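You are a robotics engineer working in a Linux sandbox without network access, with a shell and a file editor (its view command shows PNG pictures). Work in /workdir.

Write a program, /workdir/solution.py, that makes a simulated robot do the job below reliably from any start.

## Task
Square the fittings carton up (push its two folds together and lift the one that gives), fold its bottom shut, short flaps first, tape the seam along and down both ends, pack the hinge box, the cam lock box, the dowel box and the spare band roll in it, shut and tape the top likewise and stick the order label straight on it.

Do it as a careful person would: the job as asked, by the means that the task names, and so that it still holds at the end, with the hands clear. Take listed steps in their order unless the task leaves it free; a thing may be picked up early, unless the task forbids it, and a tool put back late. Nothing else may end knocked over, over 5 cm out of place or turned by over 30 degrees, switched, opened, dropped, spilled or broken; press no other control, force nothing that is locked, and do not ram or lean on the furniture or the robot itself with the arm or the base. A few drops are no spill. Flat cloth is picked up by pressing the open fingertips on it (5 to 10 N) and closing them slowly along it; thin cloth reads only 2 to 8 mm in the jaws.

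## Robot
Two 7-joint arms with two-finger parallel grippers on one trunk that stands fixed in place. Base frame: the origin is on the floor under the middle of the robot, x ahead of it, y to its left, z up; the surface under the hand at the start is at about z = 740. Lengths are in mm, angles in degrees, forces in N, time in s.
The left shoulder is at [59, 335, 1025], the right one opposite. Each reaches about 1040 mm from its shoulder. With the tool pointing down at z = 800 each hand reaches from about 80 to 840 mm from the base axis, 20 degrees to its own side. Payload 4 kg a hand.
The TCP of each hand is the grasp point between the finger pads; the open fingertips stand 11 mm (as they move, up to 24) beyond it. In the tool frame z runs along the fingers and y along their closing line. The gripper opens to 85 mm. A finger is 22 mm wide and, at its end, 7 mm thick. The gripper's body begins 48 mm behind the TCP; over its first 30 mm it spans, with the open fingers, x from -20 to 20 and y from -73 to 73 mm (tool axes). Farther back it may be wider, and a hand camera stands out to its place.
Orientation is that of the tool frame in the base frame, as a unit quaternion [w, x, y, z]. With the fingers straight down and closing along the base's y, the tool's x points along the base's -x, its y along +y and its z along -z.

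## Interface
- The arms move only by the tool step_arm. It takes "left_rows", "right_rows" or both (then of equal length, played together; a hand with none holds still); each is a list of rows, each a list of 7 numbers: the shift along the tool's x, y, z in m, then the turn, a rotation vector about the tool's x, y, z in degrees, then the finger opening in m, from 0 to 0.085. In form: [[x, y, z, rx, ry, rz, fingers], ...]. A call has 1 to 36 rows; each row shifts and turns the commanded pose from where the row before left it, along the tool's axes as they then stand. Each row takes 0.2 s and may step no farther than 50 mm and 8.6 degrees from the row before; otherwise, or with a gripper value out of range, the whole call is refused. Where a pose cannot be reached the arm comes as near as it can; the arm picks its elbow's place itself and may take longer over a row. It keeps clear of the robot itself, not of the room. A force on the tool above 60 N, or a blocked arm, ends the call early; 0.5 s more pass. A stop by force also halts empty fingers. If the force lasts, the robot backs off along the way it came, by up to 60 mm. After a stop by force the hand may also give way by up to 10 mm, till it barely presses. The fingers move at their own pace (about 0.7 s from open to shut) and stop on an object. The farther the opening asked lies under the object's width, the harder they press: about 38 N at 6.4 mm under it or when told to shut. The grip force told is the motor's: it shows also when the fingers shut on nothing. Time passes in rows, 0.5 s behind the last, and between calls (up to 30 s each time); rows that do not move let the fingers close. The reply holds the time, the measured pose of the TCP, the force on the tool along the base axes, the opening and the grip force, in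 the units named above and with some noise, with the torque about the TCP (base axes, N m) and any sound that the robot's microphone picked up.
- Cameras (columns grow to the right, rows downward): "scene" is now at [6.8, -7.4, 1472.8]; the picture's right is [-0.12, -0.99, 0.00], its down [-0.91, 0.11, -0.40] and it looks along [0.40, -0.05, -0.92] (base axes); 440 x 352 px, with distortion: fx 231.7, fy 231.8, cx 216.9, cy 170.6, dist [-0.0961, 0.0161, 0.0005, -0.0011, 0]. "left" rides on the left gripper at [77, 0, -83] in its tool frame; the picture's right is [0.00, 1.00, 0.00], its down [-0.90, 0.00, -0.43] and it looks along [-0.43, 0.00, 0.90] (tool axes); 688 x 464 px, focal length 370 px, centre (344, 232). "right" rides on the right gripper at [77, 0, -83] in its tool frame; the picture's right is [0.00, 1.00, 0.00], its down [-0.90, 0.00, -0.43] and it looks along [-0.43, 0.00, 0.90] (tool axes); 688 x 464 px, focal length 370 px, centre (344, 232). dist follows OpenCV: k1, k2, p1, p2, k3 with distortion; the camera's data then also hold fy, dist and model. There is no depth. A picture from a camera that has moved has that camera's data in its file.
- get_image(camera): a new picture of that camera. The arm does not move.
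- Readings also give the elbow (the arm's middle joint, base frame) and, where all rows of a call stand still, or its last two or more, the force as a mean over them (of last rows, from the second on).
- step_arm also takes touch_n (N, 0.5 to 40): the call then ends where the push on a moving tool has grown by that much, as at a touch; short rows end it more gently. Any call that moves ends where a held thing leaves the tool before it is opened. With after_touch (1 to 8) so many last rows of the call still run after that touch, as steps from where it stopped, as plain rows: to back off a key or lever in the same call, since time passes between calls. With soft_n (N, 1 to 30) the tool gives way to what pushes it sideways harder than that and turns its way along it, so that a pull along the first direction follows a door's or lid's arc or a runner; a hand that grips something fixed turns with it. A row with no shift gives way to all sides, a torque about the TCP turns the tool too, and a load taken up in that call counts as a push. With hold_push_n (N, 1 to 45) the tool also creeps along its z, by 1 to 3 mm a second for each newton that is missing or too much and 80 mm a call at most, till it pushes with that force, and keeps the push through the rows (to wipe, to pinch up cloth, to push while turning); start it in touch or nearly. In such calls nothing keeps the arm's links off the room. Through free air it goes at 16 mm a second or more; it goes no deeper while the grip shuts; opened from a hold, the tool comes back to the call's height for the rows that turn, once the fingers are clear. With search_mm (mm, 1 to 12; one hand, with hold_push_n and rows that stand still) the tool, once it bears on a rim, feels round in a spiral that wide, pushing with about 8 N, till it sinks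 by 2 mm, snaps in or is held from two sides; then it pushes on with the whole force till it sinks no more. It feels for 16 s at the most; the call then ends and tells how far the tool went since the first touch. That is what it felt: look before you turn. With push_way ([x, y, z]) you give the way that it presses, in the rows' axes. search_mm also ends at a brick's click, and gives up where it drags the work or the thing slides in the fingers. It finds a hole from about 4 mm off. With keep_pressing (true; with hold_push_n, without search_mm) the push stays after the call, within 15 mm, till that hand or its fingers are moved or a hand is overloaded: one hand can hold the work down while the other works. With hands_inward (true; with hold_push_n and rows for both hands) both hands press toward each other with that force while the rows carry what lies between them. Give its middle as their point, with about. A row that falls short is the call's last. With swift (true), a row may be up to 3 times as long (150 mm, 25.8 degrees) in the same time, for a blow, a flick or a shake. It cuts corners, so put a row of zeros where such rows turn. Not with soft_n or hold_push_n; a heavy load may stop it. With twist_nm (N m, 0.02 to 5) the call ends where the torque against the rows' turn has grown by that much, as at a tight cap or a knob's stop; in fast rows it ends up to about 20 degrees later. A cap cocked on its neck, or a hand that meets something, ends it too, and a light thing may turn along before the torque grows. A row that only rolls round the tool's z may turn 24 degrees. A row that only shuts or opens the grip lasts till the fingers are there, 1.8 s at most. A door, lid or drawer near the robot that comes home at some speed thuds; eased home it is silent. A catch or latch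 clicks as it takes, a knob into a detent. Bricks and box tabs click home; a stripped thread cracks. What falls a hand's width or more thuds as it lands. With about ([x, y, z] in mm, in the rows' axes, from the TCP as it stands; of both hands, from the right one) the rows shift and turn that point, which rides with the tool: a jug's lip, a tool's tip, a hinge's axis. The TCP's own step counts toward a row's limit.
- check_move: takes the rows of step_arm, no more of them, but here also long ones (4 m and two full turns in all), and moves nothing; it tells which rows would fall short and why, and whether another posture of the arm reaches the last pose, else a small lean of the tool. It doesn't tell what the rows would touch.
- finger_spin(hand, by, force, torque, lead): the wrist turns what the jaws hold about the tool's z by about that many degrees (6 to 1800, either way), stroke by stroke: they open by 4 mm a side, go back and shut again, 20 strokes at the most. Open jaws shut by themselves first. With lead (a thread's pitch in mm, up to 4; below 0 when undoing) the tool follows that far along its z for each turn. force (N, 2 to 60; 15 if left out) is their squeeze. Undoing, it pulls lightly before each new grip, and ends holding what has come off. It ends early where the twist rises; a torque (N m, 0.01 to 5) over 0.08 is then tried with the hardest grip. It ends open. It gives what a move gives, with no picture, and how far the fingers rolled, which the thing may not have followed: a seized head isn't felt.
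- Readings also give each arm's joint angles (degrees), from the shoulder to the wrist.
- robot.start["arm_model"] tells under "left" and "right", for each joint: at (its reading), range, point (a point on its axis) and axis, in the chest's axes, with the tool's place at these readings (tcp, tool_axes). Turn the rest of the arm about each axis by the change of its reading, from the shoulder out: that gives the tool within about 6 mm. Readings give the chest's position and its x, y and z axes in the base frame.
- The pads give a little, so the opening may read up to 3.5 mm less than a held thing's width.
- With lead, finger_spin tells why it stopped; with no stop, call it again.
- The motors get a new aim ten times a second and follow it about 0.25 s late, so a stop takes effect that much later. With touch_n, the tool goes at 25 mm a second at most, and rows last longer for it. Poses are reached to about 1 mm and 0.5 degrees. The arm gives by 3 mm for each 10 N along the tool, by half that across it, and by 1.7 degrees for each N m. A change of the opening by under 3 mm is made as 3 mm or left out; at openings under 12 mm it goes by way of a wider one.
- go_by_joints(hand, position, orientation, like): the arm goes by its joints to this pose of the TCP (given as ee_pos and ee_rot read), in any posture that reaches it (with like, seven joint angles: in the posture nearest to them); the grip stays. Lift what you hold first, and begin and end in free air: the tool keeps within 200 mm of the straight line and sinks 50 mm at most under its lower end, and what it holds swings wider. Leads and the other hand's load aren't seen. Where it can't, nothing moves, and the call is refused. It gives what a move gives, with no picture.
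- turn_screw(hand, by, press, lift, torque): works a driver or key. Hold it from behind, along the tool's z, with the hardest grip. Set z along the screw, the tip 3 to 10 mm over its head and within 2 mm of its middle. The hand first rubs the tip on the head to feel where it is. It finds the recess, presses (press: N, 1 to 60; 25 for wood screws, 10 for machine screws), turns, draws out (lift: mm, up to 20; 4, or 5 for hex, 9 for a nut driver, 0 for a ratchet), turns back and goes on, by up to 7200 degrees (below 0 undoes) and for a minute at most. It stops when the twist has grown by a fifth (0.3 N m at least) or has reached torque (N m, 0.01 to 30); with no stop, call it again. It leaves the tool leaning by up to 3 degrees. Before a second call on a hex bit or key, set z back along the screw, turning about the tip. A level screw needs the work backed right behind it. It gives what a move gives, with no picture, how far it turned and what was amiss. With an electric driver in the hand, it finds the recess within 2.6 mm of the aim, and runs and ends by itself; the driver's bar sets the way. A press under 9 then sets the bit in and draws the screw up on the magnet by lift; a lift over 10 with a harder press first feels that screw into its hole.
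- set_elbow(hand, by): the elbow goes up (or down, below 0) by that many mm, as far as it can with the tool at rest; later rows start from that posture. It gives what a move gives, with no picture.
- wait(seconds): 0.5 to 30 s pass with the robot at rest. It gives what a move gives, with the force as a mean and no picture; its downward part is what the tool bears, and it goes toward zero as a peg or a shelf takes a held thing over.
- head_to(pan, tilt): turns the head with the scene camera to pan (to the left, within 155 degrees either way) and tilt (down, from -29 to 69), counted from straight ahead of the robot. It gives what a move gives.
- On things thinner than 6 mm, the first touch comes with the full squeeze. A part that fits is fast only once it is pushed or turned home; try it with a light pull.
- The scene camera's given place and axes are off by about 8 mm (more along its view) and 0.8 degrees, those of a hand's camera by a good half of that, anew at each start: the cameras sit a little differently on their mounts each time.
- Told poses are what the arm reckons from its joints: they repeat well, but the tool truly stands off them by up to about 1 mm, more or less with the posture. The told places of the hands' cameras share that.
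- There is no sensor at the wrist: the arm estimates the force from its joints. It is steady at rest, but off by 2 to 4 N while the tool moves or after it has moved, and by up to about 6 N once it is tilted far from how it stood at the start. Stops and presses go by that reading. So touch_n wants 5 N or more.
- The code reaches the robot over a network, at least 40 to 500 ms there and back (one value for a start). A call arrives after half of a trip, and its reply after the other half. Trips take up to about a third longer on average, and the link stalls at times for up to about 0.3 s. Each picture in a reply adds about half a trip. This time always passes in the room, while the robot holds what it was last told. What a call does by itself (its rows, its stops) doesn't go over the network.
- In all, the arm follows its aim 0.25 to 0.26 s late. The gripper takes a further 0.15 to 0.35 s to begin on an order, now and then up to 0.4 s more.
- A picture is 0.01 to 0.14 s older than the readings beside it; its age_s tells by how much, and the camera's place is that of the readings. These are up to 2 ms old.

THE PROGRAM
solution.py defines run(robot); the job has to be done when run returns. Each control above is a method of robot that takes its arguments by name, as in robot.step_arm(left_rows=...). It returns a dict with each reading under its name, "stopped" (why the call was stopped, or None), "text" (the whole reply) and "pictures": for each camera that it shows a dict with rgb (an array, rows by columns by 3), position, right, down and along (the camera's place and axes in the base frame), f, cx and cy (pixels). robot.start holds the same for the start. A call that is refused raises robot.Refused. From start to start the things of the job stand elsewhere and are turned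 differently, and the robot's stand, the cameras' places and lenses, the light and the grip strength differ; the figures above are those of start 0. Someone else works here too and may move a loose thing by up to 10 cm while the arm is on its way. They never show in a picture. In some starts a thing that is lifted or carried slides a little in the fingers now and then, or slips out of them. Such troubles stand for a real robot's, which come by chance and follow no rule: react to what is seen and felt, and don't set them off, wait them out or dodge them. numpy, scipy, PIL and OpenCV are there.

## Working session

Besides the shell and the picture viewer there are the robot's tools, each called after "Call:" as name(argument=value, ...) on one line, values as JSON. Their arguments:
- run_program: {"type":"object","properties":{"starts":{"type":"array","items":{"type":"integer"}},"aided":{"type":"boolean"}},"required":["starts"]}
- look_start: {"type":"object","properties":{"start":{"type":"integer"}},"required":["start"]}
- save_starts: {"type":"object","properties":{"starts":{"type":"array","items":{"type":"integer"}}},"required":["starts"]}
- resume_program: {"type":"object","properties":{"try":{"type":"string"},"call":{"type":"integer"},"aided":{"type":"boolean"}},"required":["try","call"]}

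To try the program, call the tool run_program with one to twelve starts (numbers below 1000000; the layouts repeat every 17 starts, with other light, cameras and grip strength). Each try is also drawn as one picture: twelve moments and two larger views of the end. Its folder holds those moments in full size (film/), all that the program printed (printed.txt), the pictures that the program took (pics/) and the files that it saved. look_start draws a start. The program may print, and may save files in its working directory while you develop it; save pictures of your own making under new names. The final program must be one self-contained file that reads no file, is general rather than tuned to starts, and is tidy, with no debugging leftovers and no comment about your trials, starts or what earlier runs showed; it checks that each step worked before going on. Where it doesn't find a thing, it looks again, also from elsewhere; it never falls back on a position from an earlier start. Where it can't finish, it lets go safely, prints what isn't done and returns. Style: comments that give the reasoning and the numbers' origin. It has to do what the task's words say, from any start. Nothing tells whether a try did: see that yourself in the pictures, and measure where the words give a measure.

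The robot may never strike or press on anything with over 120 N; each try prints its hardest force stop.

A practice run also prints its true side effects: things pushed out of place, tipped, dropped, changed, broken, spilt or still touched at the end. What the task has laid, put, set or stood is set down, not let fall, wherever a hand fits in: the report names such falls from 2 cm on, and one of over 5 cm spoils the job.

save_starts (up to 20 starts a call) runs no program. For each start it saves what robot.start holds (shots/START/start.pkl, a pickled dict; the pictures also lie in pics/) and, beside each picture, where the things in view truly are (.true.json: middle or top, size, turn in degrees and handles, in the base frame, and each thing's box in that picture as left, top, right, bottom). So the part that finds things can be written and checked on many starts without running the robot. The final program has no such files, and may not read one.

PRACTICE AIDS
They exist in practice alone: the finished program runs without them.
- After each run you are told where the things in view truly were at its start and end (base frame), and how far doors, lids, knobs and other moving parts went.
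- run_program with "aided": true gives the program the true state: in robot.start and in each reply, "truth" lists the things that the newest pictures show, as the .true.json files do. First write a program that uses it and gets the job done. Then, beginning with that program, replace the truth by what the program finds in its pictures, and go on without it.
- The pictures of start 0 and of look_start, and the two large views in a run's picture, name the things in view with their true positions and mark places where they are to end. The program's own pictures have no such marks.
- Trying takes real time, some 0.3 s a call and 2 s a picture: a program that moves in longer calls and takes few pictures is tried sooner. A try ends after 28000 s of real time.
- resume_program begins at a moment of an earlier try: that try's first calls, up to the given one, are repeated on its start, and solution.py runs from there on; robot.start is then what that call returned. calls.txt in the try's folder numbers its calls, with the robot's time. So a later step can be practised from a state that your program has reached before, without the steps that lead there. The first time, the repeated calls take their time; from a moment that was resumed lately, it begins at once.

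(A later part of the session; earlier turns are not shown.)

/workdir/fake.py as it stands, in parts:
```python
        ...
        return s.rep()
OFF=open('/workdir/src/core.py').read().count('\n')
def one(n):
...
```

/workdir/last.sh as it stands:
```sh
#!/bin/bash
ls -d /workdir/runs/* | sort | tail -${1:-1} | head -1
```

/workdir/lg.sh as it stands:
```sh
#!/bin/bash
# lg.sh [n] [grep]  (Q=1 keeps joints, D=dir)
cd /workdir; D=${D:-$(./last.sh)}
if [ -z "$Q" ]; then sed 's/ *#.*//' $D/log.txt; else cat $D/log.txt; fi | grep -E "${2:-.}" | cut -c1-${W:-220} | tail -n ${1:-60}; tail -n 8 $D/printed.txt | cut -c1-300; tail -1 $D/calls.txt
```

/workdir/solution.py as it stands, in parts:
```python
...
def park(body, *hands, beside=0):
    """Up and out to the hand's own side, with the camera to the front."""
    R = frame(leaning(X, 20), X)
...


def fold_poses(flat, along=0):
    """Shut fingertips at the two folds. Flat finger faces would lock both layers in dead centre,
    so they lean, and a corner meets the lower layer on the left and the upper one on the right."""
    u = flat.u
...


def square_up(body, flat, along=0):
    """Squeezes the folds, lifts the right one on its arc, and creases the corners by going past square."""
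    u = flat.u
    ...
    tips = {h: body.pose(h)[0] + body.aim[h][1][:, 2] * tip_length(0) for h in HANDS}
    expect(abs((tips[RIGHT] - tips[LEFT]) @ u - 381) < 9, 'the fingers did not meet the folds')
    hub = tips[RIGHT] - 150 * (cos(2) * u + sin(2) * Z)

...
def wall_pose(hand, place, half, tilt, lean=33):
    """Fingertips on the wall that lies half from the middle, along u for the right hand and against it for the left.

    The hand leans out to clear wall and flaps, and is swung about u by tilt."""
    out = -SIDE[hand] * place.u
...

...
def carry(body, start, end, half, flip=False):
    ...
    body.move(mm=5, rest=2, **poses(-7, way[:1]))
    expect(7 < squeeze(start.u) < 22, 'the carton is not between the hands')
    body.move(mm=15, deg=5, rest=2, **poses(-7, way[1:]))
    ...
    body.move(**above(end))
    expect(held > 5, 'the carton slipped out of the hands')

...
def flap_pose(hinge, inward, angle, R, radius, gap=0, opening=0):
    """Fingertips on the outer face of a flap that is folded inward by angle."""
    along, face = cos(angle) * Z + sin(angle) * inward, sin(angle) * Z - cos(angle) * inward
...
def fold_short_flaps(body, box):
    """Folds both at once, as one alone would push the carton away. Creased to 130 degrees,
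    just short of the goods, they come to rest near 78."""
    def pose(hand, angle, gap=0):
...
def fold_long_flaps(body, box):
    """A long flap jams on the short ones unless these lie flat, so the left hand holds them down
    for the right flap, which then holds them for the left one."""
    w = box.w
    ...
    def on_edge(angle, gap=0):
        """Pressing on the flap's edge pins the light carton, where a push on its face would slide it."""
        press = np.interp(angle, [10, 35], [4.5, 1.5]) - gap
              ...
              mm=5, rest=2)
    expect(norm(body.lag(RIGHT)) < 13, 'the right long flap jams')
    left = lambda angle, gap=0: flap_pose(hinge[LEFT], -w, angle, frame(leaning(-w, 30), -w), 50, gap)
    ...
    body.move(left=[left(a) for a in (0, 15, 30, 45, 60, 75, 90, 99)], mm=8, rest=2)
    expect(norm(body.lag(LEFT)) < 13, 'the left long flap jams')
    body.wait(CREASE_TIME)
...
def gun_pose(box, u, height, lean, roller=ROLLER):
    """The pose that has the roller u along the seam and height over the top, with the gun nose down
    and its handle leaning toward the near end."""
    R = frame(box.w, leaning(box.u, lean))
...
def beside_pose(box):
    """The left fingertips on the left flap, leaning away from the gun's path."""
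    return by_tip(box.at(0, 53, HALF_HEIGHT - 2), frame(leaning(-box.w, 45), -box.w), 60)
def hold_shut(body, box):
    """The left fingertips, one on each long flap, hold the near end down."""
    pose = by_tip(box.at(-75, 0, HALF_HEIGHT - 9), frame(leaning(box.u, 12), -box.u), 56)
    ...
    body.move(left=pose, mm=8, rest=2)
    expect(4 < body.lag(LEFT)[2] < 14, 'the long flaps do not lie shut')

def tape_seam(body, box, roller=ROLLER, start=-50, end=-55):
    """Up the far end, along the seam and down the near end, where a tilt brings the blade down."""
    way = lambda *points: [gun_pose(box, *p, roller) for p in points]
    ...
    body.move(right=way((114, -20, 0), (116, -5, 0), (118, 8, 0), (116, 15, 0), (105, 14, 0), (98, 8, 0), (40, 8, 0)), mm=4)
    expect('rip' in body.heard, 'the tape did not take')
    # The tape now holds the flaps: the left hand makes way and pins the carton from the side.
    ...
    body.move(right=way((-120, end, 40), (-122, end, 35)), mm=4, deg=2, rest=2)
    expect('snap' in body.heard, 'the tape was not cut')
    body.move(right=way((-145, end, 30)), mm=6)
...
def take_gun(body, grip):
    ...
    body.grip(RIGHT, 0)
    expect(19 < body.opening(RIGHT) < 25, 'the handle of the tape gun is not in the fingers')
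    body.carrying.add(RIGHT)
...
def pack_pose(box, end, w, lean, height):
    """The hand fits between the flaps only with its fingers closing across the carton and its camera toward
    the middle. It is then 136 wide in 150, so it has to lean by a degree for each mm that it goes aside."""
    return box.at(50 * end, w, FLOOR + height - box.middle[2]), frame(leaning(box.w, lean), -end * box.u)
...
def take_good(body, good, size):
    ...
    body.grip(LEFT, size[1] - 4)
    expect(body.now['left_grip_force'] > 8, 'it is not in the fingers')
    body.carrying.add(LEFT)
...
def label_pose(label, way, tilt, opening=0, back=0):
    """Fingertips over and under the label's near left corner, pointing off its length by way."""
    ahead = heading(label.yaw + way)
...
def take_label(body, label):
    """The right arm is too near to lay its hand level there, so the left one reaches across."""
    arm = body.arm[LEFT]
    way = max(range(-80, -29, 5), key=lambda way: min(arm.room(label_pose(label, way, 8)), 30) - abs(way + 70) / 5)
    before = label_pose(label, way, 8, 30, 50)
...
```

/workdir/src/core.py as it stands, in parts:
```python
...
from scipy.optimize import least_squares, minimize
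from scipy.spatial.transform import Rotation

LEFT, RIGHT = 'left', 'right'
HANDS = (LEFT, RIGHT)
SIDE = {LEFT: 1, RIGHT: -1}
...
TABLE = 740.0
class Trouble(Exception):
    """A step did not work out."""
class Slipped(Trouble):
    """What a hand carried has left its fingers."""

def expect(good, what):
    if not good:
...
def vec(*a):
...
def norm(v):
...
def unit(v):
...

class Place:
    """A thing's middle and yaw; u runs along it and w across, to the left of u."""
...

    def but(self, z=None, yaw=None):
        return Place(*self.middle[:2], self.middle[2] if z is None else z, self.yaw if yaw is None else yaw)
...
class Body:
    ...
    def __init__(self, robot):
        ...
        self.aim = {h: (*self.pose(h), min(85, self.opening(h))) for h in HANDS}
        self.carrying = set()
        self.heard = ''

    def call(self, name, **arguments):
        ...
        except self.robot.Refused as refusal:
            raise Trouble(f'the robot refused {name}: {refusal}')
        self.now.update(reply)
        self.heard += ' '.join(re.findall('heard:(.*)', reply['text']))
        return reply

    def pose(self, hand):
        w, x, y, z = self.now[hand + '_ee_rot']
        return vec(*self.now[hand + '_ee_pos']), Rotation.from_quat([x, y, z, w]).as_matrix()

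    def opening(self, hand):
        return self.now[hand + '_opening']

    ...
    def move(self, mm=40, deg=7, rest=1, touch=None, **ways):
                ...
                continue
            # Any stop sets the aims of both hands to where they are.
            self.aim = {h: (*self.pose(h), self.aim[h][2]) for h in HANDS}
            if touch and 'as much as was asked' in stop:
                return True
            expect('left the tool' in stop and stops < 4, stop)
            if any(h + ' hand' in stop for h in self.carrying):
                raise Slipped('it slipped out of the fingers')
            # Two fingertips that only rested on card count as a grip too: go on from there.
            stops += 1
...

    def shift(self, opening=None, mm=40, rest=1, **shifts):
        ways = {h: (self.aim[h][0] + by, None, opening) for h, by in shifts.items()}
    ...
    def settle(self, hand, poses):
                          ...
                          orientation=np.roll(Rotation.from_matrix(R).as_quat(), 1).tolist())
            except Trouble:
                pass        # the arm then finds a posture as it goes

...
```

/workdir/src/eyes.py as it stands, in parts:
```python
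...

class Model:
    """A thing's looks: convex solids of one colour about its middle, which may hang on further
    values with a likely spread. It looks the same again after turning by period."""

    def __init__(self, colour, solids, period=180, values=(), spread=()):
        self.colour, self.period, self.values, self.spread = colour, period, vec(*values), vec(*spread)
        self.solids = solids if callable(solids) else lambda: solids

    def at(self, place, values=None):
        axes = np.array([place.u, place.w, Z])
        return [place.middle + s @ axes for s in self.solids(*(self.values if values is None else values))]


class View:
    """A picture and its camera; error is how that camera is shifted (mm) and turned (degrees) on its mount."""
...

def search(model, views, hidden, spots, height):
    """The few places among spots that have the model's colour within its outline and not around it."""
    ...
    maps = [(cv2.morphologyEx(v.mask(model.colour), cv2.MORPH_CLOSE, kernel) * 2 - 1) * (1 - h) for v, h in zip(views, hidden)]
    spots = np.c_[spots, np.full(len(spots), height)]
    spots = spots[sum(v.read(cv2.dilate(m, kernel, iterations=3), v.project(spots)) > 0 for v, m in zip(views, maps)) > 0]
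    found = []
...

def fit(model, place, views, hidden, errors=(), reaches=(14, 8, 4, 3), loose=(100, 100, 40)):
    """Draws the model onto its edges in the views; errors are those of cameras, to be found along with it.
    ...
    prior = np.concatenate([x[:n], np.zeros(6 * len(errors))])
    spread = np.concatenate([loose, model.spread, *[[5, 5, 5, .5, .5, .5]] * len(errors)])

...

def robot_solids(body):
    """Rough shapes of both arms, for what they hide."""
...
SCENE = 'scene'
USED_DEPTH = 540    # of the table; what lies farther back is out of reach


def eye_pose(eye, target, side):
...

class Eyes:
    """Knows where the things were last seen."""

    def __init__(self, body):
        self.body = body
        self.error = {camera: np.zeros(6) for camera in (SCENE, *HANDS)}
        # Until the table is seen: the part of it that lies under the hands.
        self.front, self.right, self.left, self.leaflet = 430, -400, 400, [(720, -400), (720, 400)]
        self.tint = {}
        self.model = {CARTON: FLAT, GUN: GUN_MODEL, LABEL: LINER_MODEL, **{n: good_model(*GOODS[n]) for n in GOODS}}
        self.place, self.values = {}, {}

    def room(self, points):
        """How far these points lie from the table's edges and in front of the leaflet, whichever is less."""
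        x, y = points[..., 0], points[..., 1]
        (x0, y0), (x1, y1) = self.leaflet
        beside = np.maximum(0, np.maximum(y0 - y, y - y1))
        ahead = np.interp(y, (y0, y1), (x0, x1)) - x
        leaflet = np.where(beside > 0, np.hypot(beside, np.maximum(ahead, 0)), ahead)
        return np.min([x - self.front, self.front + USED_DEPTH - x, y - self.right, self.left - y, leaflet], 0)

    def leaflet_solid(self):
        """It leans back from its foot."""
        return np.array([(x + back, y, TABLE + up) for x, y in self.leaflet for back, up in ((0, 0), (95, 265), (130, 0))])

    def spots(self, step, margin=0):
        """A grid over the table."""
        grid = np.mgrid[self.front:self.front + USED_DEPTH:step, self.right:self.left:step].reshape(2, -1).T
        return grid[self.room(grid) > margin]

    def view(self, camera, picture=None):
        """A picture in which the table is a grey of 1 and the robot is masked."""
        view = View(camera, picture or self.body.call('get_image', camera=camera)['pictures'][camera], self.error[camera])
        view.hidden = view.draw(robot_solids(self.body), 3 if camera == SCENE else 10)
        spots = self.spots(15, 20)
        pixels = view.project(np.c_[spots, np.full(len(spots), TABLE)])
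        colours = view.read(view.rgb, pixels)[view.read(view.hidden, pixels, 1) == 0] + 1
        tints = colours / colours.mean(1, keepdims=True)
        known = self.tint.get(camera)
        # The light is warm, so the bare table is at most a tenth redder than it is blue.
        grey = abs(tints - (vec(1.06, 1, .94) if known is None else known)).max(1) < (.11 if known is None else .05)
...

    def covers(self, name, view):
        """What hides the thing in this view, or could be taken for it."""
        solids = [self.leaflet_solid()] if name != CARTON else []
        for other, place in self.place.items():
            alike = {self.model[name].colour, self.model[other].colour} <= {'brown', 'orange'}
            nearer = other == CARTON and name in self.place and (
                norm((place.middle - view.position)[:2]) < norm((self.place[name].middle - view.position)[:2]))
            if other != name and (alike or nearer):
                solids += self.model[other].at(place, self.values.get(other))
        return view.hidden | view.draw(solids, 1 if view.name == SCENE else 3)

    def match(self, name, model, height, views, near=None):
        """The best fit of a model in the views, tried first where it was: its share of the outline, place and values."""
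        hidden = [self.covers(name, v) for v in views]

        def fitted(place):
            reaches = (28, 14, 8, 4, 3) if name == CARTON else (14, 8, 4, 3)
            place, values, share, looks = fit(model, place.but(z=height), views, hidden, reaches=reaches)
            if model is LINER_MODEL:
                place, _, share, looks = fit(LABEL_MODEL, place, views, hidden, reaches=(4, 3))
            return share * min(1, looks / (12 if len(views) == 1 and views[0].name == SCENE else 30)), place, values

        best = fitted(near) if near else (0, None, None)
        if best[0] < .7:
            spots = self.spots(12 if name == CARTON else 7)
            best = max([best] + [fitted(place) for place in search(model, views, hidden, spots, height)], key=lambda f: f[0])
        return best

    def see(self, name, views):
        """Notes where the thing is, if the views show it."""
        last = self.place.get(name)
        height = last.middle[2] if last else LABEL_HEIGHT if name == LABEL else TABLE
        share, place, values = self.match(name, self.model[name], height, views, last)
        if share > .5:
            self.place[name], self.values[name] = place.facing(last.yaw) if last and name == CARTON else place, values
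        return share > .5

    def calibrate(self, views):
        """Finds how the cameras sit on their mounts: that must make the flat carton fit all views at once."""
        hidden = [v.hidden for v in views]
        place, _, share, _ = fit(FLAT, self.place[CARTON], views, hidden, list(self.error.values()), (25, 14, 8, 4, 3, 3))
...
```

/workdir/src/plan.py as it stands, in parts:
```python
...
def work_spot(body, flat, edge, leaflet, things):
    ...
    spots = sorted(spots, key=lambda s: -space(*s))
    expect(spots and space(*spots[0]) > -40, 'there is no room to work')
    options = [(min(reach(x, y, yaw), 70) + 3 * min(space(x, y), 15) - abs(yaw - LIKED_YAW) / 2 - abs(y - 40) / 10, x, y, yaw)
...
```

```bash
cd /workdir && nproc && for d in runs/043_*; do stat -c '%y %n' $d/log.txt $d/pics/000_left.png $d/film.png | cut -c12-19,36- | tr '\n' ' '; echo; done; tail -2 runs/043_start4/calls.txt; for r in 030 031 036; do tail -1 runs/${r}_start10/calls.txt; done; D=runs/036_start10 W=150 ./lg.sh 30 'tape_seam|gun'
```

```text
2
04:42:02 runs/043_start0/log.txt 00:00:00 runs/043_start0/pics/000_left.png 00:00:00 runs/043_start0/film.png 
04:41:39 runs/043_start1/log.txt 00:00:00 runs/043_start1/pics/000_left.png 00:00:00 runs/043_start1/film.png 
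04:41:59 runs/043_start12/log.txt 00:00:00 runs/043_start12/pics/000_left.png 00:00:00 runs/043_start12/film.png 
04:41:40 runs/043_start13/log.txt 00:00:00 runs/043_start13/pics/000_left.png 00:00:00 runs/043_start13/film.png 
04:42:03 runs/043_start15/log.txt 00:00:00 runs/043_start15/pics/000_left.png 00:00:00 runs/043_start15/film.png 
04:41:40 runs/043_start4/log.txt 00:00:00 runs/043_start4/pics/000_left.png 00:00:00 runs/043_start4/film.png 
04:42:01 runs/043_start8/log.txt 00:00:00 runs/043_start8/pics/000_left.png 00:00:00 runs/043_start8/film.png 
04:41:40 runs/043_start9/log.txt 00:00:00 runs/043_start9/pics/000_left.png 00:00:00 runs/043_start9/film.png 
13 21.1 s get_image
14 21.5 s get_image
89 255.2 s get_image
180 480.6 s get_image
279 724.7 s get_image
112 take_gun:603 r[546 -261 976] e[-0 1 -1] F[3 -0 1] g50/0 | 596,155,790 y-15 t90 I576,81,748 W 90 . 90 B 89 . 90 90 T 90 90 90 90
113 take_gun:604 r[546 -261 826] e[-0 1 -1] F[1 0 0] g50/0 | 596,155,790 y-15 t90 I576,81,748 W 90 . 90 B 89 . 90 90 T 90 . 90 90
114 take_gun:605 r[546 -261 777] e[-0 2 0] F[1 -0 0] g50/0 | 596,155,790 y-15 t90 I576,81,748 W 90 . 90 B 89 . 90 90 T 90 . 90 90
115 take_gun:606 r[546 -261 777] e[-0 1 -0] F[1 0 0] g22/28 | 596,155,790 y-15 t90 I576,81,748 W 90 . 90 B 89 . 90 90 T 90 . 90 90
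116 take_gun:609 r[545 -261 1077] e[-1 2 0] F[1 -0 -4] g22/29 | 596,155,790 y-15 t90 I576,81,748 W 90 . 90 B 89 . 90 90 T 90 . 90 90
118 tape_seam:578 r[757 24 1062] e[-1 2 0] F[2 -1 -3] g22/28 | 596,155,790 y-15 t90 I576,81,748 W 90 . 90 B 89 . 90 90 T 90 . 90 90
120 tape_seam:579 r[744 27 972] e[0 0 0] F[2 -1 -4] g22/29 | 596,155,790 y-15 t90 I576,81,748 W 90 . 90 B 89 . 90 90 T 90 . 90 90
121 tape_seam:581 r[717 32 973] e[3 -3 1] F[8 -1 -3] g22/29 | 596,155,790 y-15 t90 I576,81,748 W 90 . 90 B 89 . 90 90 T 90 . 90 90  rip
122 tape_seam:582 r[657 50 1036] e[-1 0 6] F[4 -2 7] g22/28 | 596,155,790 y-15 t90 I576,81,748 W 90 . 90 B 89 . 90 90 T 90 . 90 90  snap, rip, rip, ri
123 tape_seam:582 r[642 54 1036] e[-0 0 6] F[4 -2 6] g22/28 | 596,155,790 y-15 t90 I576,81,748 W 90 . 90 B 89 . 90 90 T 90 . 90 90
124 tape_seam:586 l[499 98 905] e[0 -2 6] F[-0 1 -0] g56/0 | 596,155,790 y-15 t90 I576,81,748 W 90 . 90 B 89 . . 90 T 90 90 90 90 STOP stopped in row 
125 tape_seam:586 l[499 100 899] e[-0 0 1] F[-1 0 0] g56/0 r[642 54 1036] e[-0 0 6] F[2 -2 6] g22/29 | 596,155,790 y-15 t90 I576,81,748 W 90 . 90 B 89
126 tape_seam:587 l[524 198 899] e[-0 1 0] F[-1 -4 -0] g56/0 | 596,155,790 y-15 t90 I576,81,748 W 90 . 90 B 89 . 90 . T 90 90 90 90
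127 tape_seam:588 l[596 158 895] e[-0 0 0] F[-4 0 -1] g60/0 | 596,155,790 y-15 t90 I576,81,748 W 90 90 . B 89 . 90 . T 90 90 90 90
128 tape_seam:589 l[592 143 870] e[-0 -0 0] F[0 1 -1] g60/0 | 596,155,790 y-15 t90 I576,81,748 W 90 90 . B 89 . 90 . T 90 90 90 90
129 tape_seam:590 l[592 143 860] e[0 -0 10] F[-2 2 15] g61/3 | 596,155,790 y-15 t90 I576,81,748 W 90 90 . B 89 . 90 . T 90 90 90 90
130 tape_seam:591 r[475 99 1028] e[1 1 5] F[2 -2 5] g22/29 | 596,155,790 y-15 t90 I576,81,748 W 90 90 . B 89 . 90 . T 90 90 90 90  rip, rip, rip, rip,
131 tape_seam:591 r[362 129 996] e[-1 1 1] F[2 -2 3] g22/29 | 596,155,790 y-15 t90 I576,81,748 W 90 90 . B 89 . 90 . T 90 90 90 90  rip, rip, rip
132 tape_seam:592 r[349 133 930] e[-2 1 -2] F[-1 0 -4] g22/28 | 596,155,790 y-15 t90 I576,81,748 W 90 90 . B 89 . 90 . T 90 90 90 90
133 tape_seam:594 r[376 126 953] e[-3 1 1] F[-3 1 -2] g22/29 | 596,155,790 y-15 t90 I577,81,748 W 90 90 . B 89 . 90 . T 90 90 90 90  snap, rip, snap
134 tape_seam:596 r[371 127 963] e[0 1 -1] F[1 0 -3] g22/29 | 596,155,790 y-15 t90 I577,81,748 W 90 90 . B 89 . 90 . T 90 90 90 90
135 tape_seam:597 r[396 120 1081] e[-1 1 -1] F[1 -0 -4] g22/29 | 596,155,790 y-15 t90 I577,81,748 W 90 90 . B 89 . 90 . T 90 90 90 90
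136 tape_seam:598 l[592 144 890] e[0 1 0] F[-2 -2 -3] g60/0 | 596,155,790 y-15 t90 I577,81,748 W 90 90 90 B . . 90 . T 90 90 90 90 STOP stopped in row
137 tape_seam:598 l[592 144 890] e[0 0 0] F[-1 -2 -2] g60/0 r[396 119 1082] e[-1 -0 0] F[1 -0 -4] g22/28 | 596,155,790 y-15 t90 I577,81,748 W 90 90 90
== gunback hinge [542, 139, 765] y165.0 t0 cam l [638, 116, 762] y-15.0 t0 dowel [524, 68, 763] y166.0 t0 spare [620, 43, 758] y159.0 t0 red t [427, 1
140 lay_gun:613 r[546 -262 1076] e[-0 0 -0] F[1 0 -6] g22/29 | 596,155,790 y-15 t90 I577,81,748 W 90 90 90 B 89 . 90 . T 90 90 90 90
141 lay_gun:614 r[546 -262 821] e[0 0 -1] F[2 -0 -4] g22/29 | 596,155,790 y-15 t90 I577,81,748 W 90 90 90 B 89 . 90 . T 90 90 90 90
142 lay_gun:615 r[546 -262 777] e[0 0 0] F[2 1 -0] g22/29 | 596,155,790 y-15 t90 I577,81,748 W 90 90 90 B 89 . 90 . T 90 90 90 90
143 lay_gun:617 r[547 -262 777] e[1 0 0] F[2 0 -0] g51/0 | 596,155,790 y-15 t90 I577,81,748 W 90 90 90 B 89 . 90 . T 90 90 90 90
144 lay_gun:618 r[546 -262 998] e[-0 0 1] F[1 -0 -0] g51/0 | 596,155,790 y-15 t90 I577,81,748 W 90 90 90 B 89 89 90 . T 90 90 90 90
279 724.7 s get_image
```

```bash
cd /workdir && cp -r src src_old && python3 - <<'E'
s=open('src/eyes.py').read()

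# ---- Model gets a height
a=s.index('class Model:'); b=s.index('class View:')
s=s[:a]+'''class Model:
    """A thing's looks in one stance: convex solids of one colour about a middle at some height. They may hang on
    further values with a likely spread. It looks the same again after turning by period."""

    def __init__(self, colour, solids, height=TABLE, period=180, values=(), spread=()):
        self.colour, self.height, self.period = colour, height, period
        self.values, self.spread = vec(*values), vec(*spread)
        self.solids = solids if callable(solids) else lambda: solids

    def at(self, place, values=None):
        return [place.put(s) for s in self.solids(*(self.values if values is None else values))]


'''+s[b:]
s=s.replace('def search(model, views, hidden, spots, height):','def search(model, views, hidden, spots):').replace('np.full(len(spots), height)]\n    spots = spots[sum','np.full(len(spots), model.height)]\n    spots = spots[sum')

a=s.index('def robot_solids('); b=s.index('SCENE = ')
s=s[:a]+'''def hand_parts(opening):
    """The hand as boxes in the tool's axes, a little oversize: body, camera, wrist, fingers and knuckles."""
    half = opening / 2
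    parts = [block((-54, 40), (-60, 60), (-135, -50)), block((40, 97), (-47, 47), (-167, -84)),
             block((-44, 44), (-44, 44), (-350, -135))]
    for s in (-1, 1):
        parts += [block((-13, 13), (s * half, s * (half + 11)), (-28, tip_length(opening) + 1)),
                  block((-15, 15), (s * (half + 2), s * (42 + .75 * half)), (-52, -26))]
    return np.array(parts)


def hand_gap(pose, points):
    """How far the hand at this pose stays off the points."""
    parts, local = hand_parts(pose[2]), ((points - pose[0]) @ pose[1])[:, None]
    out = np.maximum(parts.min(1) - local, local - parts.max(1))
    return float((np.linalg.norm(np.maximum(out, 0), axis=2) + np.minimum(out.max(2), 0)).min(initial=100))


def robot_solids(body):
    """Rough shapes of both arms, for what they hide."""
    solids = []
    for h in HANDS:
        p, R = body.pose(h)
        solids += [p + part @ R.T for part in hand_parts(body.opening(h))]
        joints = [*body.arm[h].forward(body.joints(h))[2][[1, 3, 5]], p - 130 * R[:, 2]]
        ball = block((-42, 42), (-42, 42), (-42, 42))
        solids += [a + f * (b - a) + ball for a, b in zip(joints, joints[1:]) for f in np.linspace(0, 1, 9)]
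    return solids


# ---------------------------------------------------------------- the things

# Measured on the carton: 220 x 150 x 96 inside, of 3 mm board, with flaps of 75.
HALF_LENGTH, HALF_WIDTH, HALF_HEIGHT = 113.0, 78.0, 49.5      # outside, shut
SHORT_HINGE, LONG_HINGE = 44.5, 48.0      # from the middle of the walls
FLAP = 75.0
FOLD = 186.5        # from the middle of the flat carton
ON_SIDE, ON_FLAPS, ON_BOTTOM = TABLE + 78.5, TABLE + 124, TABLE + 49.5    # height of the walls' middle
FLOOR = TABLE + 6.5     # inside, on the short bottom flaps

CARTON, GUN, LABEL = 'carton', 'tape gun', 'order label'
GOODS = {'hinge box': ('blue', (110, 55, 35)), 'cam lock box': ('green', (80, 50, 30)),
         'dowel box': ('yellow', (70, 45, 32)), 'spare band roll': ('brown', (55, 55, 22))}


def sheet(u, w, z):
    """A rectangle whose two ends along u lie at the two heights."""
    return np.array([(a, b, c) for a, c in zip(u, z) for b in w], float)


def good_models(colour, size):
    """As it lies, and for a box also tipped onto its side."""
    length, width, height = size
    if length == width:
        return [Model(colour, [drum(0, 0, length / 2, (0, height))], period=10)]
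    return [Model(colour, [block((-length / 2, length / 2), (-w / 2, w / 2), (0, h))])
            for w, h in ((width, height), (height, width))]


def carton_model(height, short=0, long=0, other_end_open=True):
    """The squared carton. Its values are how far the corners are off square, and the angles of the short and
    long flaps on top; on its side, that is the end toward the robot."""
    def solids(shear, *angles):
        parts = [block((-HALF_LENGTH, HALF_LENGTH), (-HALF_WIDTH, HALF_WIDTH), (-LONG_HINGE, LONG_HINGE))]
        for end, four in ((1, angles), (-1, [0] * 4 * other_end_open)):
            for out, aside, angle in zip((X, -X, Y, -Y), (Y, Y, X, X), four):
                half, across, hinge = (HALF_LENGTH, HALF_WIDTH, SHORT_HINGE) if out[0] else (HALF_WIDTH, HALF_LENGTH, LONG_HINGE)
                root, way = half * out + end * hinge * Z, end * cos(angle) * Z - sin(angle) * out
                parts.append(np.array([root + r * way + s * (across - 5) * aside for r in (0, FLAP + 1) for s in (-1, 1)]))
        axes = np.array([X, sin(shear) * X + cos(shear) * Y, Z])
        if height == ON_SIDE:
            axes = axes @ np.array([X, Z, -Y])
        return [part @ axes for part in parts]

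    spread = [1 if a == 90 else 8 if a else 3 for a in (short, short, long, long)]
    period = 360 if height == ON_SIDE and not other_end_open else 180
    return Model('brown', solids, height, period, (0, short, short, long, long), (3 if other_end_open else .5, *spread))


# The upper layer of the flat carton: the back wall, and the left wall that rises to it.
FLAT = Model('brown', [sheet((-35, FOLD), (-48, 48), (12.5, 12.5)), sheet((-32, FOLD - 4), (-124.5, 124.5), (12.5, 12.5)),
                       sheet((-FOLD, -35), (-44, 44), (7, 12)), sheet((4 - FOLD, -38), (-122, 122), (7, 12))])
# The flaps are open, then the short ones creased, then the long ones, then all taped; creases spring back by 40 %.
FLAP_ANGLES = ((0, 0), (78, 0), (75, 53), (90, 90))
# The carton's forms in the order of the job.
FORMS = [FLAT, carton_model(ON_SIDE), *[carton_model(ON_FLAPS, *angles) for angles in FLAP_ANGLES],
         carton_model(ON_SIDE, other_end_open=False), *[carton_model(ON_BOTTOM, *angles, False) for angles in FLAP_ANGLES]]

# The gun lies on its side plate, with u toward its nose and its origin where it is gripped: roll and handle.
GUN_MODEL = Model('orange', [drum(80.5, 27, 54, (7, 55)), block((-108.5, 21), (-10.5, 10.5), (16, 43))], period=360)
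GUN_GRIP = 37       # height of the TCP on the handle, with the fingertips 3 mm under it
# The label juts out toward -u from its liner, which helps to find it.
LABEL_MODEL = Model('white', [sheet((-45, 45), (-30, 30), (0, 0))], TABLE + 75)
LINER_MODEL = Model('white', [sheet((-45, 45), (-30, 30), (0, 0)), sheet((4, 95), (-50, 50), (0, 0))], TABLE + 75, 360)
# Parts of other colours that are in the way all the same: the gun's nose and the dispenser's body.
EXTRAS = {GUN: [block((110, 196), (-45, 5), (3, 55))], LABEL: [block((6, 98), (-53, 53), (-75, 0))]}

'''+s[b:]

a=s.index('class Eyes:'); b=s.index('    def leaflet_solid(')
s=s[:a]+'''class Eyes:
    """Knows where and in which stance the things were last seen."""

    def __init__(self, body):
        self.body = body
        self.error = {camera: np.zeros(6) for camera in (SCENE, *HANDS)}
        # Until the table is seen: the part of it that lies under the hands.
        self.front, self.right, self.left, self.leaflet = 430, -400, 400, [(720, -400), (720, 400)]
        self.tint = {}
        self.stances = {CARTON: [FLAT], GUN: [GUN_MODEL], LABEL: [LINER_MODEL], **{n: good_models(*GOODS[n]) for n in GOODS}}
        self.model = {name: models[0] for name, models in self.stances.items()}
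        self.place, self.values = {}, {}

    def note(self, name, place, model=None, values=None):
        self.model[name] = model or self.model[name]
        self.place[name], self.values[name] = place.but(z=self.model[name].height), values

    def solids(self, name):
        place = self.place[name]
        return self.model[name].at(place, self.values[name]) + [place.put(s) for s in EXTRAS.get(name, [])]

    def points(self, *names):
        """Points on the edges and faces of those of these things that stand on the table."""
        lines = [np.linspace(s[i], s[j], 2 + int(norm(s[i] - s[j]) / 12))
                 for name in names if name in self.place for s in self.solids(name)
                 for i in range(len(s)) for j in (range(i) if len(s) <= 8 else [i - 1])]
        return np.vstack([vec(0, 0, -1e4), *lines])

    def others(self, *names):
        return self.points(*[name for name in self.place if name not in names])

    def to_leaflet(self, points):
        x, y = points[..., 0], points[..., 1]
        (x0, y0), (x1, y1) = self.leaflet
        beside = np.maximum(0, np.maximum(y0 - y, y - y1))
        ahead = np.interp(y, (y0, y1), (x0, x1)) - x
        return np.where(beside > 0, np.hypot(beside, np.maximum(ahead, 0)), ahead)

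    def room(self, points):
        """How far these points lie from the table's edges and in front of the leaflet, whichever is less."""
        x, y = points[..., 0], points[..., 1]
        return np.min([x - self.front, self.front + USED_DEPTH - x, y - self.right, self.left - y, self.to_leaflet(points)], 0)

'''+s[b:]

a=s.index('    def covers(')
s=s[:a]+'''    def covers(self, name, view):
        """What hides the thing in this view, or could be taken for it."""
        solids = [self.leaflet_solid()] if name != CARTON else []
        for other, place in self.place.items():
            alike = {self.model[name].colour, self.model[other].colour} <= {'brown', 'orange'}
            nearer = other == CARTON and name in self.place and (
                norm((place.middle - view.position)[:2]) < norm((self.place[name].middle - view.position)[:2]))
            if other != name and (alike or nearer):
                solids += self.solids(other)
        return view.hidden | view.draw(solids, 1 if view.name == SCENE else 3)

    def match(self, name, model, views, hidden, place):
        """Fits a model from place on: the share of its outline that shows, its place and its values."""
        reaches = (28, 14, 8, 4, 3) if name == CARTON else (14, 8, 4, 3)
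        place, values, share, looks = fit(model, place.but(z=model.height), views, hidden, reaches=reaches)
        if model is LINER_MODEL:
            place, _, share, looks = fit(LABEL_MODEL, place, views, hidden, reaches=(4, 3))
        if (abs(values - model.values) > 3 * model.spread + 2).any():
            share /= 2
        return share * min(1, looks / (12 if [v.name for v in views] == [SCENE] else 30)), place, model, values

    def see(self, name, views, anywhere=True):
        """Notes where the thing is, if the views show it: where it was or, failing that, anywhere in any stance."""
        hidden, last = [self.covers(name, v) for v in views], self.place.get(name)
        fits = [self.match(name, self.model[name], views, hidden, last)] if last else []
        if anywhere and (not fits or fits[0][0] < SURE or name == CARTON and len(self.stances[name]) > 1):
            spots = self.spots(12 if name == CARTON else 7)
            for model in self.stances[name]:
                places = search(model, views, hidden, spots) + ([last] if last and model is not self.model[name] else [])
                fits += [self.match(name, model, views, hidden, place) for place in places]
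        share, place, model, values = max(fits, key=lambda f: f[0], default=(0, None, None, None))
        if share > SEEN:
            if last and model.period == 180 and abs(wrap(place.yaw - last.yaw)) > 90:
                place, values = place.facing(last.yaw), None
            self.note(name, place, model, values)
        return share > SEEN

    def look(self, name, *cameras):
        return self.see(name, [self.view(camera) for camera in cameras], anywhere=False)

    def slide(self, hand, colour, solids, cameras):
        """How a thing has slid between the pads, where solids tell in the tool's axes how it should lie:
        along x and z, and turned about y. None if it does not show."""
        p, R = self.body.pose(hand)

        def slid(dx, dz, turn):
            return [p + (s @ turned(Y, turn).T + (dx, 0, dz)) @ R.T for s in solids]

        views = [self.view(camera) for camera in cameras]
        model, hidden = Model(colour, slid, 0, values=(0, 0, 0), spread=(6, 4, 6)), [v.hidden for v in views]
        fits = [fit(model, Place(0, 0, 0, 0), views, hidden, (), (14, 8, 4, 3, 2), (1e-3,) * 3, first)
                for first in ((0, 0, 0), (0, 0, 12), (0, 0, -12))]
        _, values, share, looks = max(fits, key=lambda f: f[2])
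        return values if share > SEEN and looks > 20 else None

    def calibrate(self, views):
        """Finds how the cameras sit on their mounts: that must make the flat carton fit all views at once."""
        hidden = [v.hidden for v in views]
        place, _, share, _ = fit(FLAT, self.place[CARTON], views, hidden, list(self.error.values()), (35, 25, 14, 8, 4, 3, 3))
        if share > SURE:
            self.note(CARTON, place)
        else:
            for error in self.error.values():
                error[:] = 0
        return share > SURE
'''
s=s.replace("def fit(model, place, views, hidden, errors=(), reaches=(14, 8, 4, 3), loose=(100, 100, 40)):","def fit(model, place, views, hidden, errors=(), reaches=(14, 8, 4, 3), loose=(100, 100, 40), first=None):")
s=s.replace("""    spread = np.concatenate([loose, model.spread,""","""    x[3:n] = model.values if first is None else first
    spread = np.concatenate([loose, model.spread,""")
s=s.replace("USED_DEPTH = 540    # of the table; what lies farther back is out of reach\n","USED_DEPTH = 540    # of the table; what lies farther back is out of reach\nSEEN, SURE = .5, .72    # shares of a thing's outline\n")
open('src/eyes.py','w').write(s)

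s=open('src/core.py').read()
s=s.replace('''    def but(self, z=None''','''    def put(self, points):
        """From the thing's own axes into the robot's."""
        return self.middle + points @ np.array([self.u, self.w, Z])

    def near(self, other, mm, deg):
        return norm((other.middle - self.middle)[:2]) < mm and abs(wrap(other.yaw - self.yaw, 180)) < deg

    def but(self, z=None''')
s=s.replace("from scipy.spatial.transform import Rotation","from scipy.spatial import cKDTree\nfrom scipy.spatial.transform import Rotation")
s=s.replace('''class Place:''','''def despite(slide, pose):
    """The pose that brings a thing which has slid in the fingers to where it would be at pose."""
    R = pose[1] @ turned(Y, -slide[2])
    return (pose[0] - R @ (slide[0], 0, slide[1]), R) + tuple(pose[2:])


class Place:''')
s=s.replace('''    def shift(self, opening=None''','''    def feel(self, **ways):
        """Moves slowly where nothing should be, and stops at a push of 12 N, well over the reading's drift."""
        expect(not self.move(mm=5, deg=3, touch=12, **ways), 'something is in the way')

    def shift(self, opening=None''')
open('src/core.py','w').write(s)
E
python3 t3.py | cut -c1-200 | head -3
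```

```text
0 table 286 -716 500 [ 733 -241  754  189]|True 282 -704 [ 724 -247  745  183] car 1,0,0 tap -2,1,0 ord 0,-1,-1 hin 0,0,0 cam -1,0,1 dow -1,1,0 spa 0,0,0 t13.3
1 table 394 -472 700 [802 -77 845 353]|True 386 -492 [792 -99 835 331] car 0,1,0 tap -1,1,0 ord 0,-1,0 hin -2,0,0 cam -1,0,0 dow -1,0,1 spa -2,0,0 t13.1
12 table 322 -648 536 [ 742 -257  742  173]|True 334 -648 [ 758 -251  758  179] car -1,0,0 tap -3,1,0 ord -2,0,0 hin -1,0,0 cam -1,1,1 dow -1,2,0 spa 0,0,-2 t10.2
```

```bash
cd /workdir && python3 - <<'E'
s=open('src/core.py').read()
s=s.replace("from scipy.spatial import cKDTree\n","from scipy.spatial.distance import cdist\n")
s=s.replace("        self.carrying = set()\n","        self.carrying = {}      # hand: name of the thing\n")
s=s.replace("""        self.heard += ' '.join(re.findall('heard:(.*)', reply['text']))
        return reply
""","""        self.heard += ' '.join(re.findall('heard:(.*)', reply['text']))
        stop = reply.get('stopped') or ''
        if stop:    # any stop sets the aims of both hands to where they are
            self.aim = {h: (*self.pose(h), self.aim[h][2]) for h in HANDS}
        for h in self.carrying:
            if 'left the tool' in stop and h + ' hand' in stop:
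                raise Slipped(f'the {self.carrying.pop(h)} slipped out of the fingers')
        return reply
""")
s=s.replace("""            # Any stop sets the aims of both hands to where they are.
            self.aim = {h: (*self.pose(h), self.aim[h][2]) for h in HANDS}
""","")
s=s.replace("""            if any(h + ' hand' in stop for h in self.carrying):
                raise Slipped('it slipped out of the fingers')
""","")
s=s.replace("""            except Trouble:
                pass        # the arm then finds a posture as it goes""","""            except Refusal:
                pass        # the arm then finds a posture as it goes""")
s=s.replace("raise Trouble(f'the robot refused","raise Refusal(f'the robot refused")
s=s.replace('''def expect(''','''class Refusal(Trouble):
    """The robot would not make a move."""


def expect(''')
open('src/core.py','w').write(s)

s=open('src/eyes.py').read()
s=s.replace("""    def see(self, name, views, anywhere=True):""","""    def see(self, name, views):""")
s=s.replace("""        if anywhere and (not fits or fits[0][0] < SURE or name == CARTON and len(self.stances[name]) > 1):""","""        if not fits or fits[0][0] < SURE or name == CARTON and len(self.stances[name]) > 1:""")
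s=s.replace("""        share, place, model, values = max(fits, key=lambda f: f[0], default=(0, None, None, None))
""","""        share, place, model, values = max(fits, default=(0, None, None, None),
                                          key=lambda f: f[0] + .1 * bool(last and f[1].near(last, 15, 10)))
""")
s=s.replace("for camera in cameras], anywhere=False)","for camera in cameras])")
s=s.replace("""        self.model[name] = model or self.model[name]
""","""        self.model[name] = model or self.model[name]
        if name == CARTON:
            self.stances[name] = [self.model[name]]
""")
open('src/eyes.py','w').write(s)
E
cat > src/skills.py <<'E'


# ---------------------------------------------------------------- looking about

def park(body, eyes, *hands):
    """Up and out to the hand's own side, with the camera to the front."""
    middle = (eyes.left + eyes.right) / 4
    body.fly(**{h: (vec(500, middle + SIDE[h] * 360, 1080), frame(leaning(X, 20), X)) for h in hands})


def views_from(body, eyes, **poses):
    body.fly(**{h: body.arm[h].within_reach(pose) for h, pose in poses.items()})
    return [eyes.view(h) for h in poses]


def find(body, eyes, *names):
    """Looks down on the table from one vantage after another. Returns the things that none of them shows."""
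    for ahead, aside in ((230, 370), (200, 170), (370, 280), (90, 280)):
        if names:
            eye = {h: vec(eyes.front + ahead, (eyes.left + eyes.right) / 2 + SIDE[h] * aside, TABLE + 450)
                   for h in HANDS if h not in body.carrying}
            views = views_from(body, eyes, **{h: eye_pose(e, e - Z - SIDE[h] * .15 * Y, X) for h, e in eye.items()})
            views.append(eyes.view(SCENE))
            names = [name for name in names if not eyes.see(name, views)]
    return names


def approach(body, eyes, name, hover, *cameras):
    """Flies to the poses that hover gives for the thing's place and looks again, as someone may have moved it."""
    for _ in range(3):
        before = eyes.place[name]
        body.fly(**hover(before))
        expect(eyes.look(name, *cameras), f'the {name} is not as expected')
        if eyes.place[name].near(before, 20, 10):
            return eyes.place[name]
    raise Trouble(f'the {name} does not stay in its place')


def survey(body, eyes):
    """Finds the table and the flat carton, and with the carton the errors of the cameras."""
    body.call('head_to', pan=0, tilt=52)
    body.shift(left=50 * Z, right=50 * Z)
    park(body, eyes, *HANDS)
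    scene = eyes.view(SCENE)
    eyes.find_table(scene)
    expect(eyes.see(CARTON, [scene]) or not find(body, eyes, CARTON), 'the carton is not in sight')
    middle = eyes.place[CARTON].middle
    # Two views a hand, rolled a quarter turn apart, tell a camera's shift from its turn.
    views = views_from(body, eyes, **{h: eye_pose(middle + (-30, 130 * s, 440), middle + (-30, 100 * s, 0), X)
                                      for h, s in SIDE.items()})
    views += views_from(body, eyes, **{h: eye_pose(middle + (-100, 260 * s, 380), middle + (0, 60 * s, 0), s * Y)
                                       for h, s in SIDE.items()})
    expect(eyes.calibrate([scene, *views]), 'the views of the carton do not agree')
    eyes.find_table(scene)


# ---------------------------------------------------------------- squaring the carton up

ALONG = -30     # where the fingers meet the folds: toward the robot, but wholly on the walls
SLIDE = 70      # the carton slides this far to the right as it rises, away from the goods


def drag_poses(flat, gap):
    """Shut fingertips on top of the flat carton; its left side lies a little lower."""
    return {h: by_tip(flat.at(-115 * s, ALONG + 10, gap + 11 - 1.5 * s), frame(leaning(flat.w, 15), flat.w))
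            for h, s in SIDE.items()}


def drag(body, eyes, goal):
    """Shifts the flat carton, and turns it once it is clear of its neighbours."""
    flat = approach(body, eyes, CARTON, lambda p: {h: [body.arm[h].within_reach(drag_poses(p, 200)[h]), drag_poses(p, 0)[h]]
                                                   for h in HANDS}, *HANDS, SCENE)
    body.move(**drag_poses(flat, 60))
    body.feel(**drag_poses(flat, 12))
    body.move(mm=5, rest=2, **drag_poses(flat, -7))
    way = [drag_poses(goal.but(yaw=yaw), -7) for yaw in np.linspace(flat.yaw, goal.yaw, 5)]
    body.move(mm=10, deg=4, **{h: [poses[h] for poses in way] for h in HANDS})
    body.move(mm=20, **drag_poses(goal, 40))
    body.shift(left=100 * Z, right=100 * Z)
    eyes.note(CARTON, goal)


def fold_poses(flat):
    """Shut fingertips at the two folds. Flat finger faces would lock both layers in dead centre,
    so they lean, and a corner meets the lower layer on the left and the upper one on the right."""
    return (by_tip(flat.at(-203, ALONG, 2), frame(leaning(flat.u, 10), flat.w)),
            by_tip(flat.at(202, ALONG, 8), frame(leaning(-flat.u, 10), flat.w)))


def squared(flat):
    """Where the carton lies once it is square: its lower wall has not moved but for the slide."""
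    return Place(*flat.at(SLIDE - 76)[:2], ON_SIDE, flat.yaw)


def square_up(body, eyes):
    """Squeezes the folds, lifts the right one on its arc, and creases the corners by going past square."""
    def hover(flat):
        left, right = fold_poses(flat)
        return {LEFT: [body.arm[LEFT].within_reach(shifted(left, 200 * Z)), left],
                RIGHT: [body.arm[RIGHT].within_reach(shifted(right, 200 * Z)), right, shifted(right, 140 * Z - 150 * flat.u)]}

    flat = approach(body, eyes, CARTON, hover, *HANDS, SCENE)
    u, (left, right) = flat.u, fold_poses(flat)
    expect(min(hand_gap(pose, eyes.others(CARTON)) for pose in (left, right)) > -2, 'there is no room at the folds')
    body.move(left=shifted(left, 65 * Z), right=shifted(right, 65 * Z))
    body.feel(left=shifted(left, 4 * Z), right=shifted(right, 4 * Z))
    body.move(left=left, right=right)
    body.shift(left=28 * u, right=-28 * u, mm=3, rest=2)
    tips = {h: body.pose(h)[0] + body.aim[h][1][:, 2] * tip_length(0) for h in HANDS}
    expect(abs((tips[RIGHT] - tips[LEFT]) @ u - 381) < 9, 'the fingers did not meet the folds')
    hub = tips[RIGHT] - 150 * (cos(2) * u + sin(2) * Z)

    def poses(angle):
        press = np.interp(angle, [10, 30, 50, 80], [16, 4, 2, 1])       # the squeeze fades as the fold gives
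        short = np.interp(angle, [45, 80, 120, 140], [0, 5, 5, 1])      # the finger rolls onto the corner
        lean = np.interp(angle, [20, 85], [10, 33])                     # clear of the rising left wall
        slide = np.interp(angle, [30, 85], [0, SLIDE]) * u
        roll = 7 * ((cos(10) - cos(lean)) * u + (sin(lean) - sin(10)) * Z)
        diagonal = unit((220 + 150 * cos(angle)) * u + 150 * sin(angle) * Z)
        arc = (150 - short) * (cos(angle) * u + sin(angle) * Z)
        tip = hub + slide + arc - press * diagonal
        tilt = next((t for t in range(0, 31) if body.arm[RIGHT].room(by_tip(tip, turned(u, t) @ right[1])) > 25), 30)
        return (by_tip(tips[LEFT] + slide + press * u + roll, frame(leaning(u, lean), flat.w)),
                by_tip(tip + 10 * sin(tilt) * Z, turned(u, tilt) @ right[1]))

    way = [poses(a) for a in (10, 20, 30, 45, 60, 75, 85)]
    body.move(left=[p[0] for p in way], right=[p[1] for p in way], mm=8)
    body.shift(left=-25 * u + 30 * Z)
    body.shift(left=-90 * u + 200 * Z)
    body.move(right=[poses(a)[1] for a in range(93, 143, 7)], mm=8)
    body.wait(CREASE_TIME - 2)
    body.move(right=[poses(a)[1] for a in (133, 125, 116, 108, 99, 91)], mm=8, rest=2)
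    body.shift(right=15 * Z + 3 * u, mm=5)
    body.shift(right=60 * Z + 90 * u)


# ---------------------------------------------------------------- carrying the carton

SPREAD = 60     # of the fingertips that hold the carton: both stay on its 96 mm wall


def wall_pose(hand, place, half, tilt, inner):
    """Fingertips on the wall that lies half from the middle, along u for the right hand and against it for the left.

    The hand leans out to clear wall and flaps, more so with its camera on the inner side, and is swung about u by tilt."""
    out, (lean, side) = -SIDE[hand] * place.u, (48, -1) if inner else (33, 1)
    down = turned(place.u, tilt) @ -Z
    R = frame(cos(lean) * down - sin(lean) * out, side * out)
    return by_tip(place.middle + half * out + 10 * side * R[:, 0], R, SPREAD)


class Carry:
    """A way for the carton between both hands, by its ends or its long walls.

    A flip lifts it and turns its near side up; otherwise it slides on the table."""

    def __init__(self, body, start, end, by_ends, flip):
        self.arm, self.half = body.arm, HALF_LENGTH if by_ends else HALF_WIDTH
        change = wrap(end.yaw - start.yaw, 180)
        self.start = start = start.but(yaw=start.yaw + (0 if by_ends else 90)).facing(-90)     # u to the right hand
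        self.end = end = end.but(yaw=start.yaw + change)
        turn = 90 if flip else 0
        way = [(start.toward(end, f), turn * f) for f in np.linspace(0, 1, 5)]
        if flip:    # the farthest corner is 146 from the middle
            way = [(start, 0)] + [(p.but(z=TABLE + 165), t) for p, t in way] + [(end.but(z=end.middle[2] - 1), turn)]
        higher = 18 if end.middle[2] < ON_SIDE else 0       # on its bottom it is so low that the hands would meet things
        self.way = [(Place(*p.middle + turned(p.u, turn - t) @ Z * higher, p.yaw), t) for p, t in way]
        self.inner, self.tilt, self.margin = {}, {}, 60
        for h, arm in body.arm.items():
            # The wrist's roll ends where the camera points at the shoulder.
            self.inner[h] = any(unit((arm.shoulder - p.middle)[:2]) @ p.u[:2] * -SIDE[h] > cos(30) for p, _ in way)
            rooms = {tilt: arm.room(*[wall_pose(h, p, self.half, tilt - t, self.inner[h]) for p, t in self.way[:2] + self.way[-2:]])
                     for tilt in (range(30, 76, 5) if flip else range(-30, 31, 10))}
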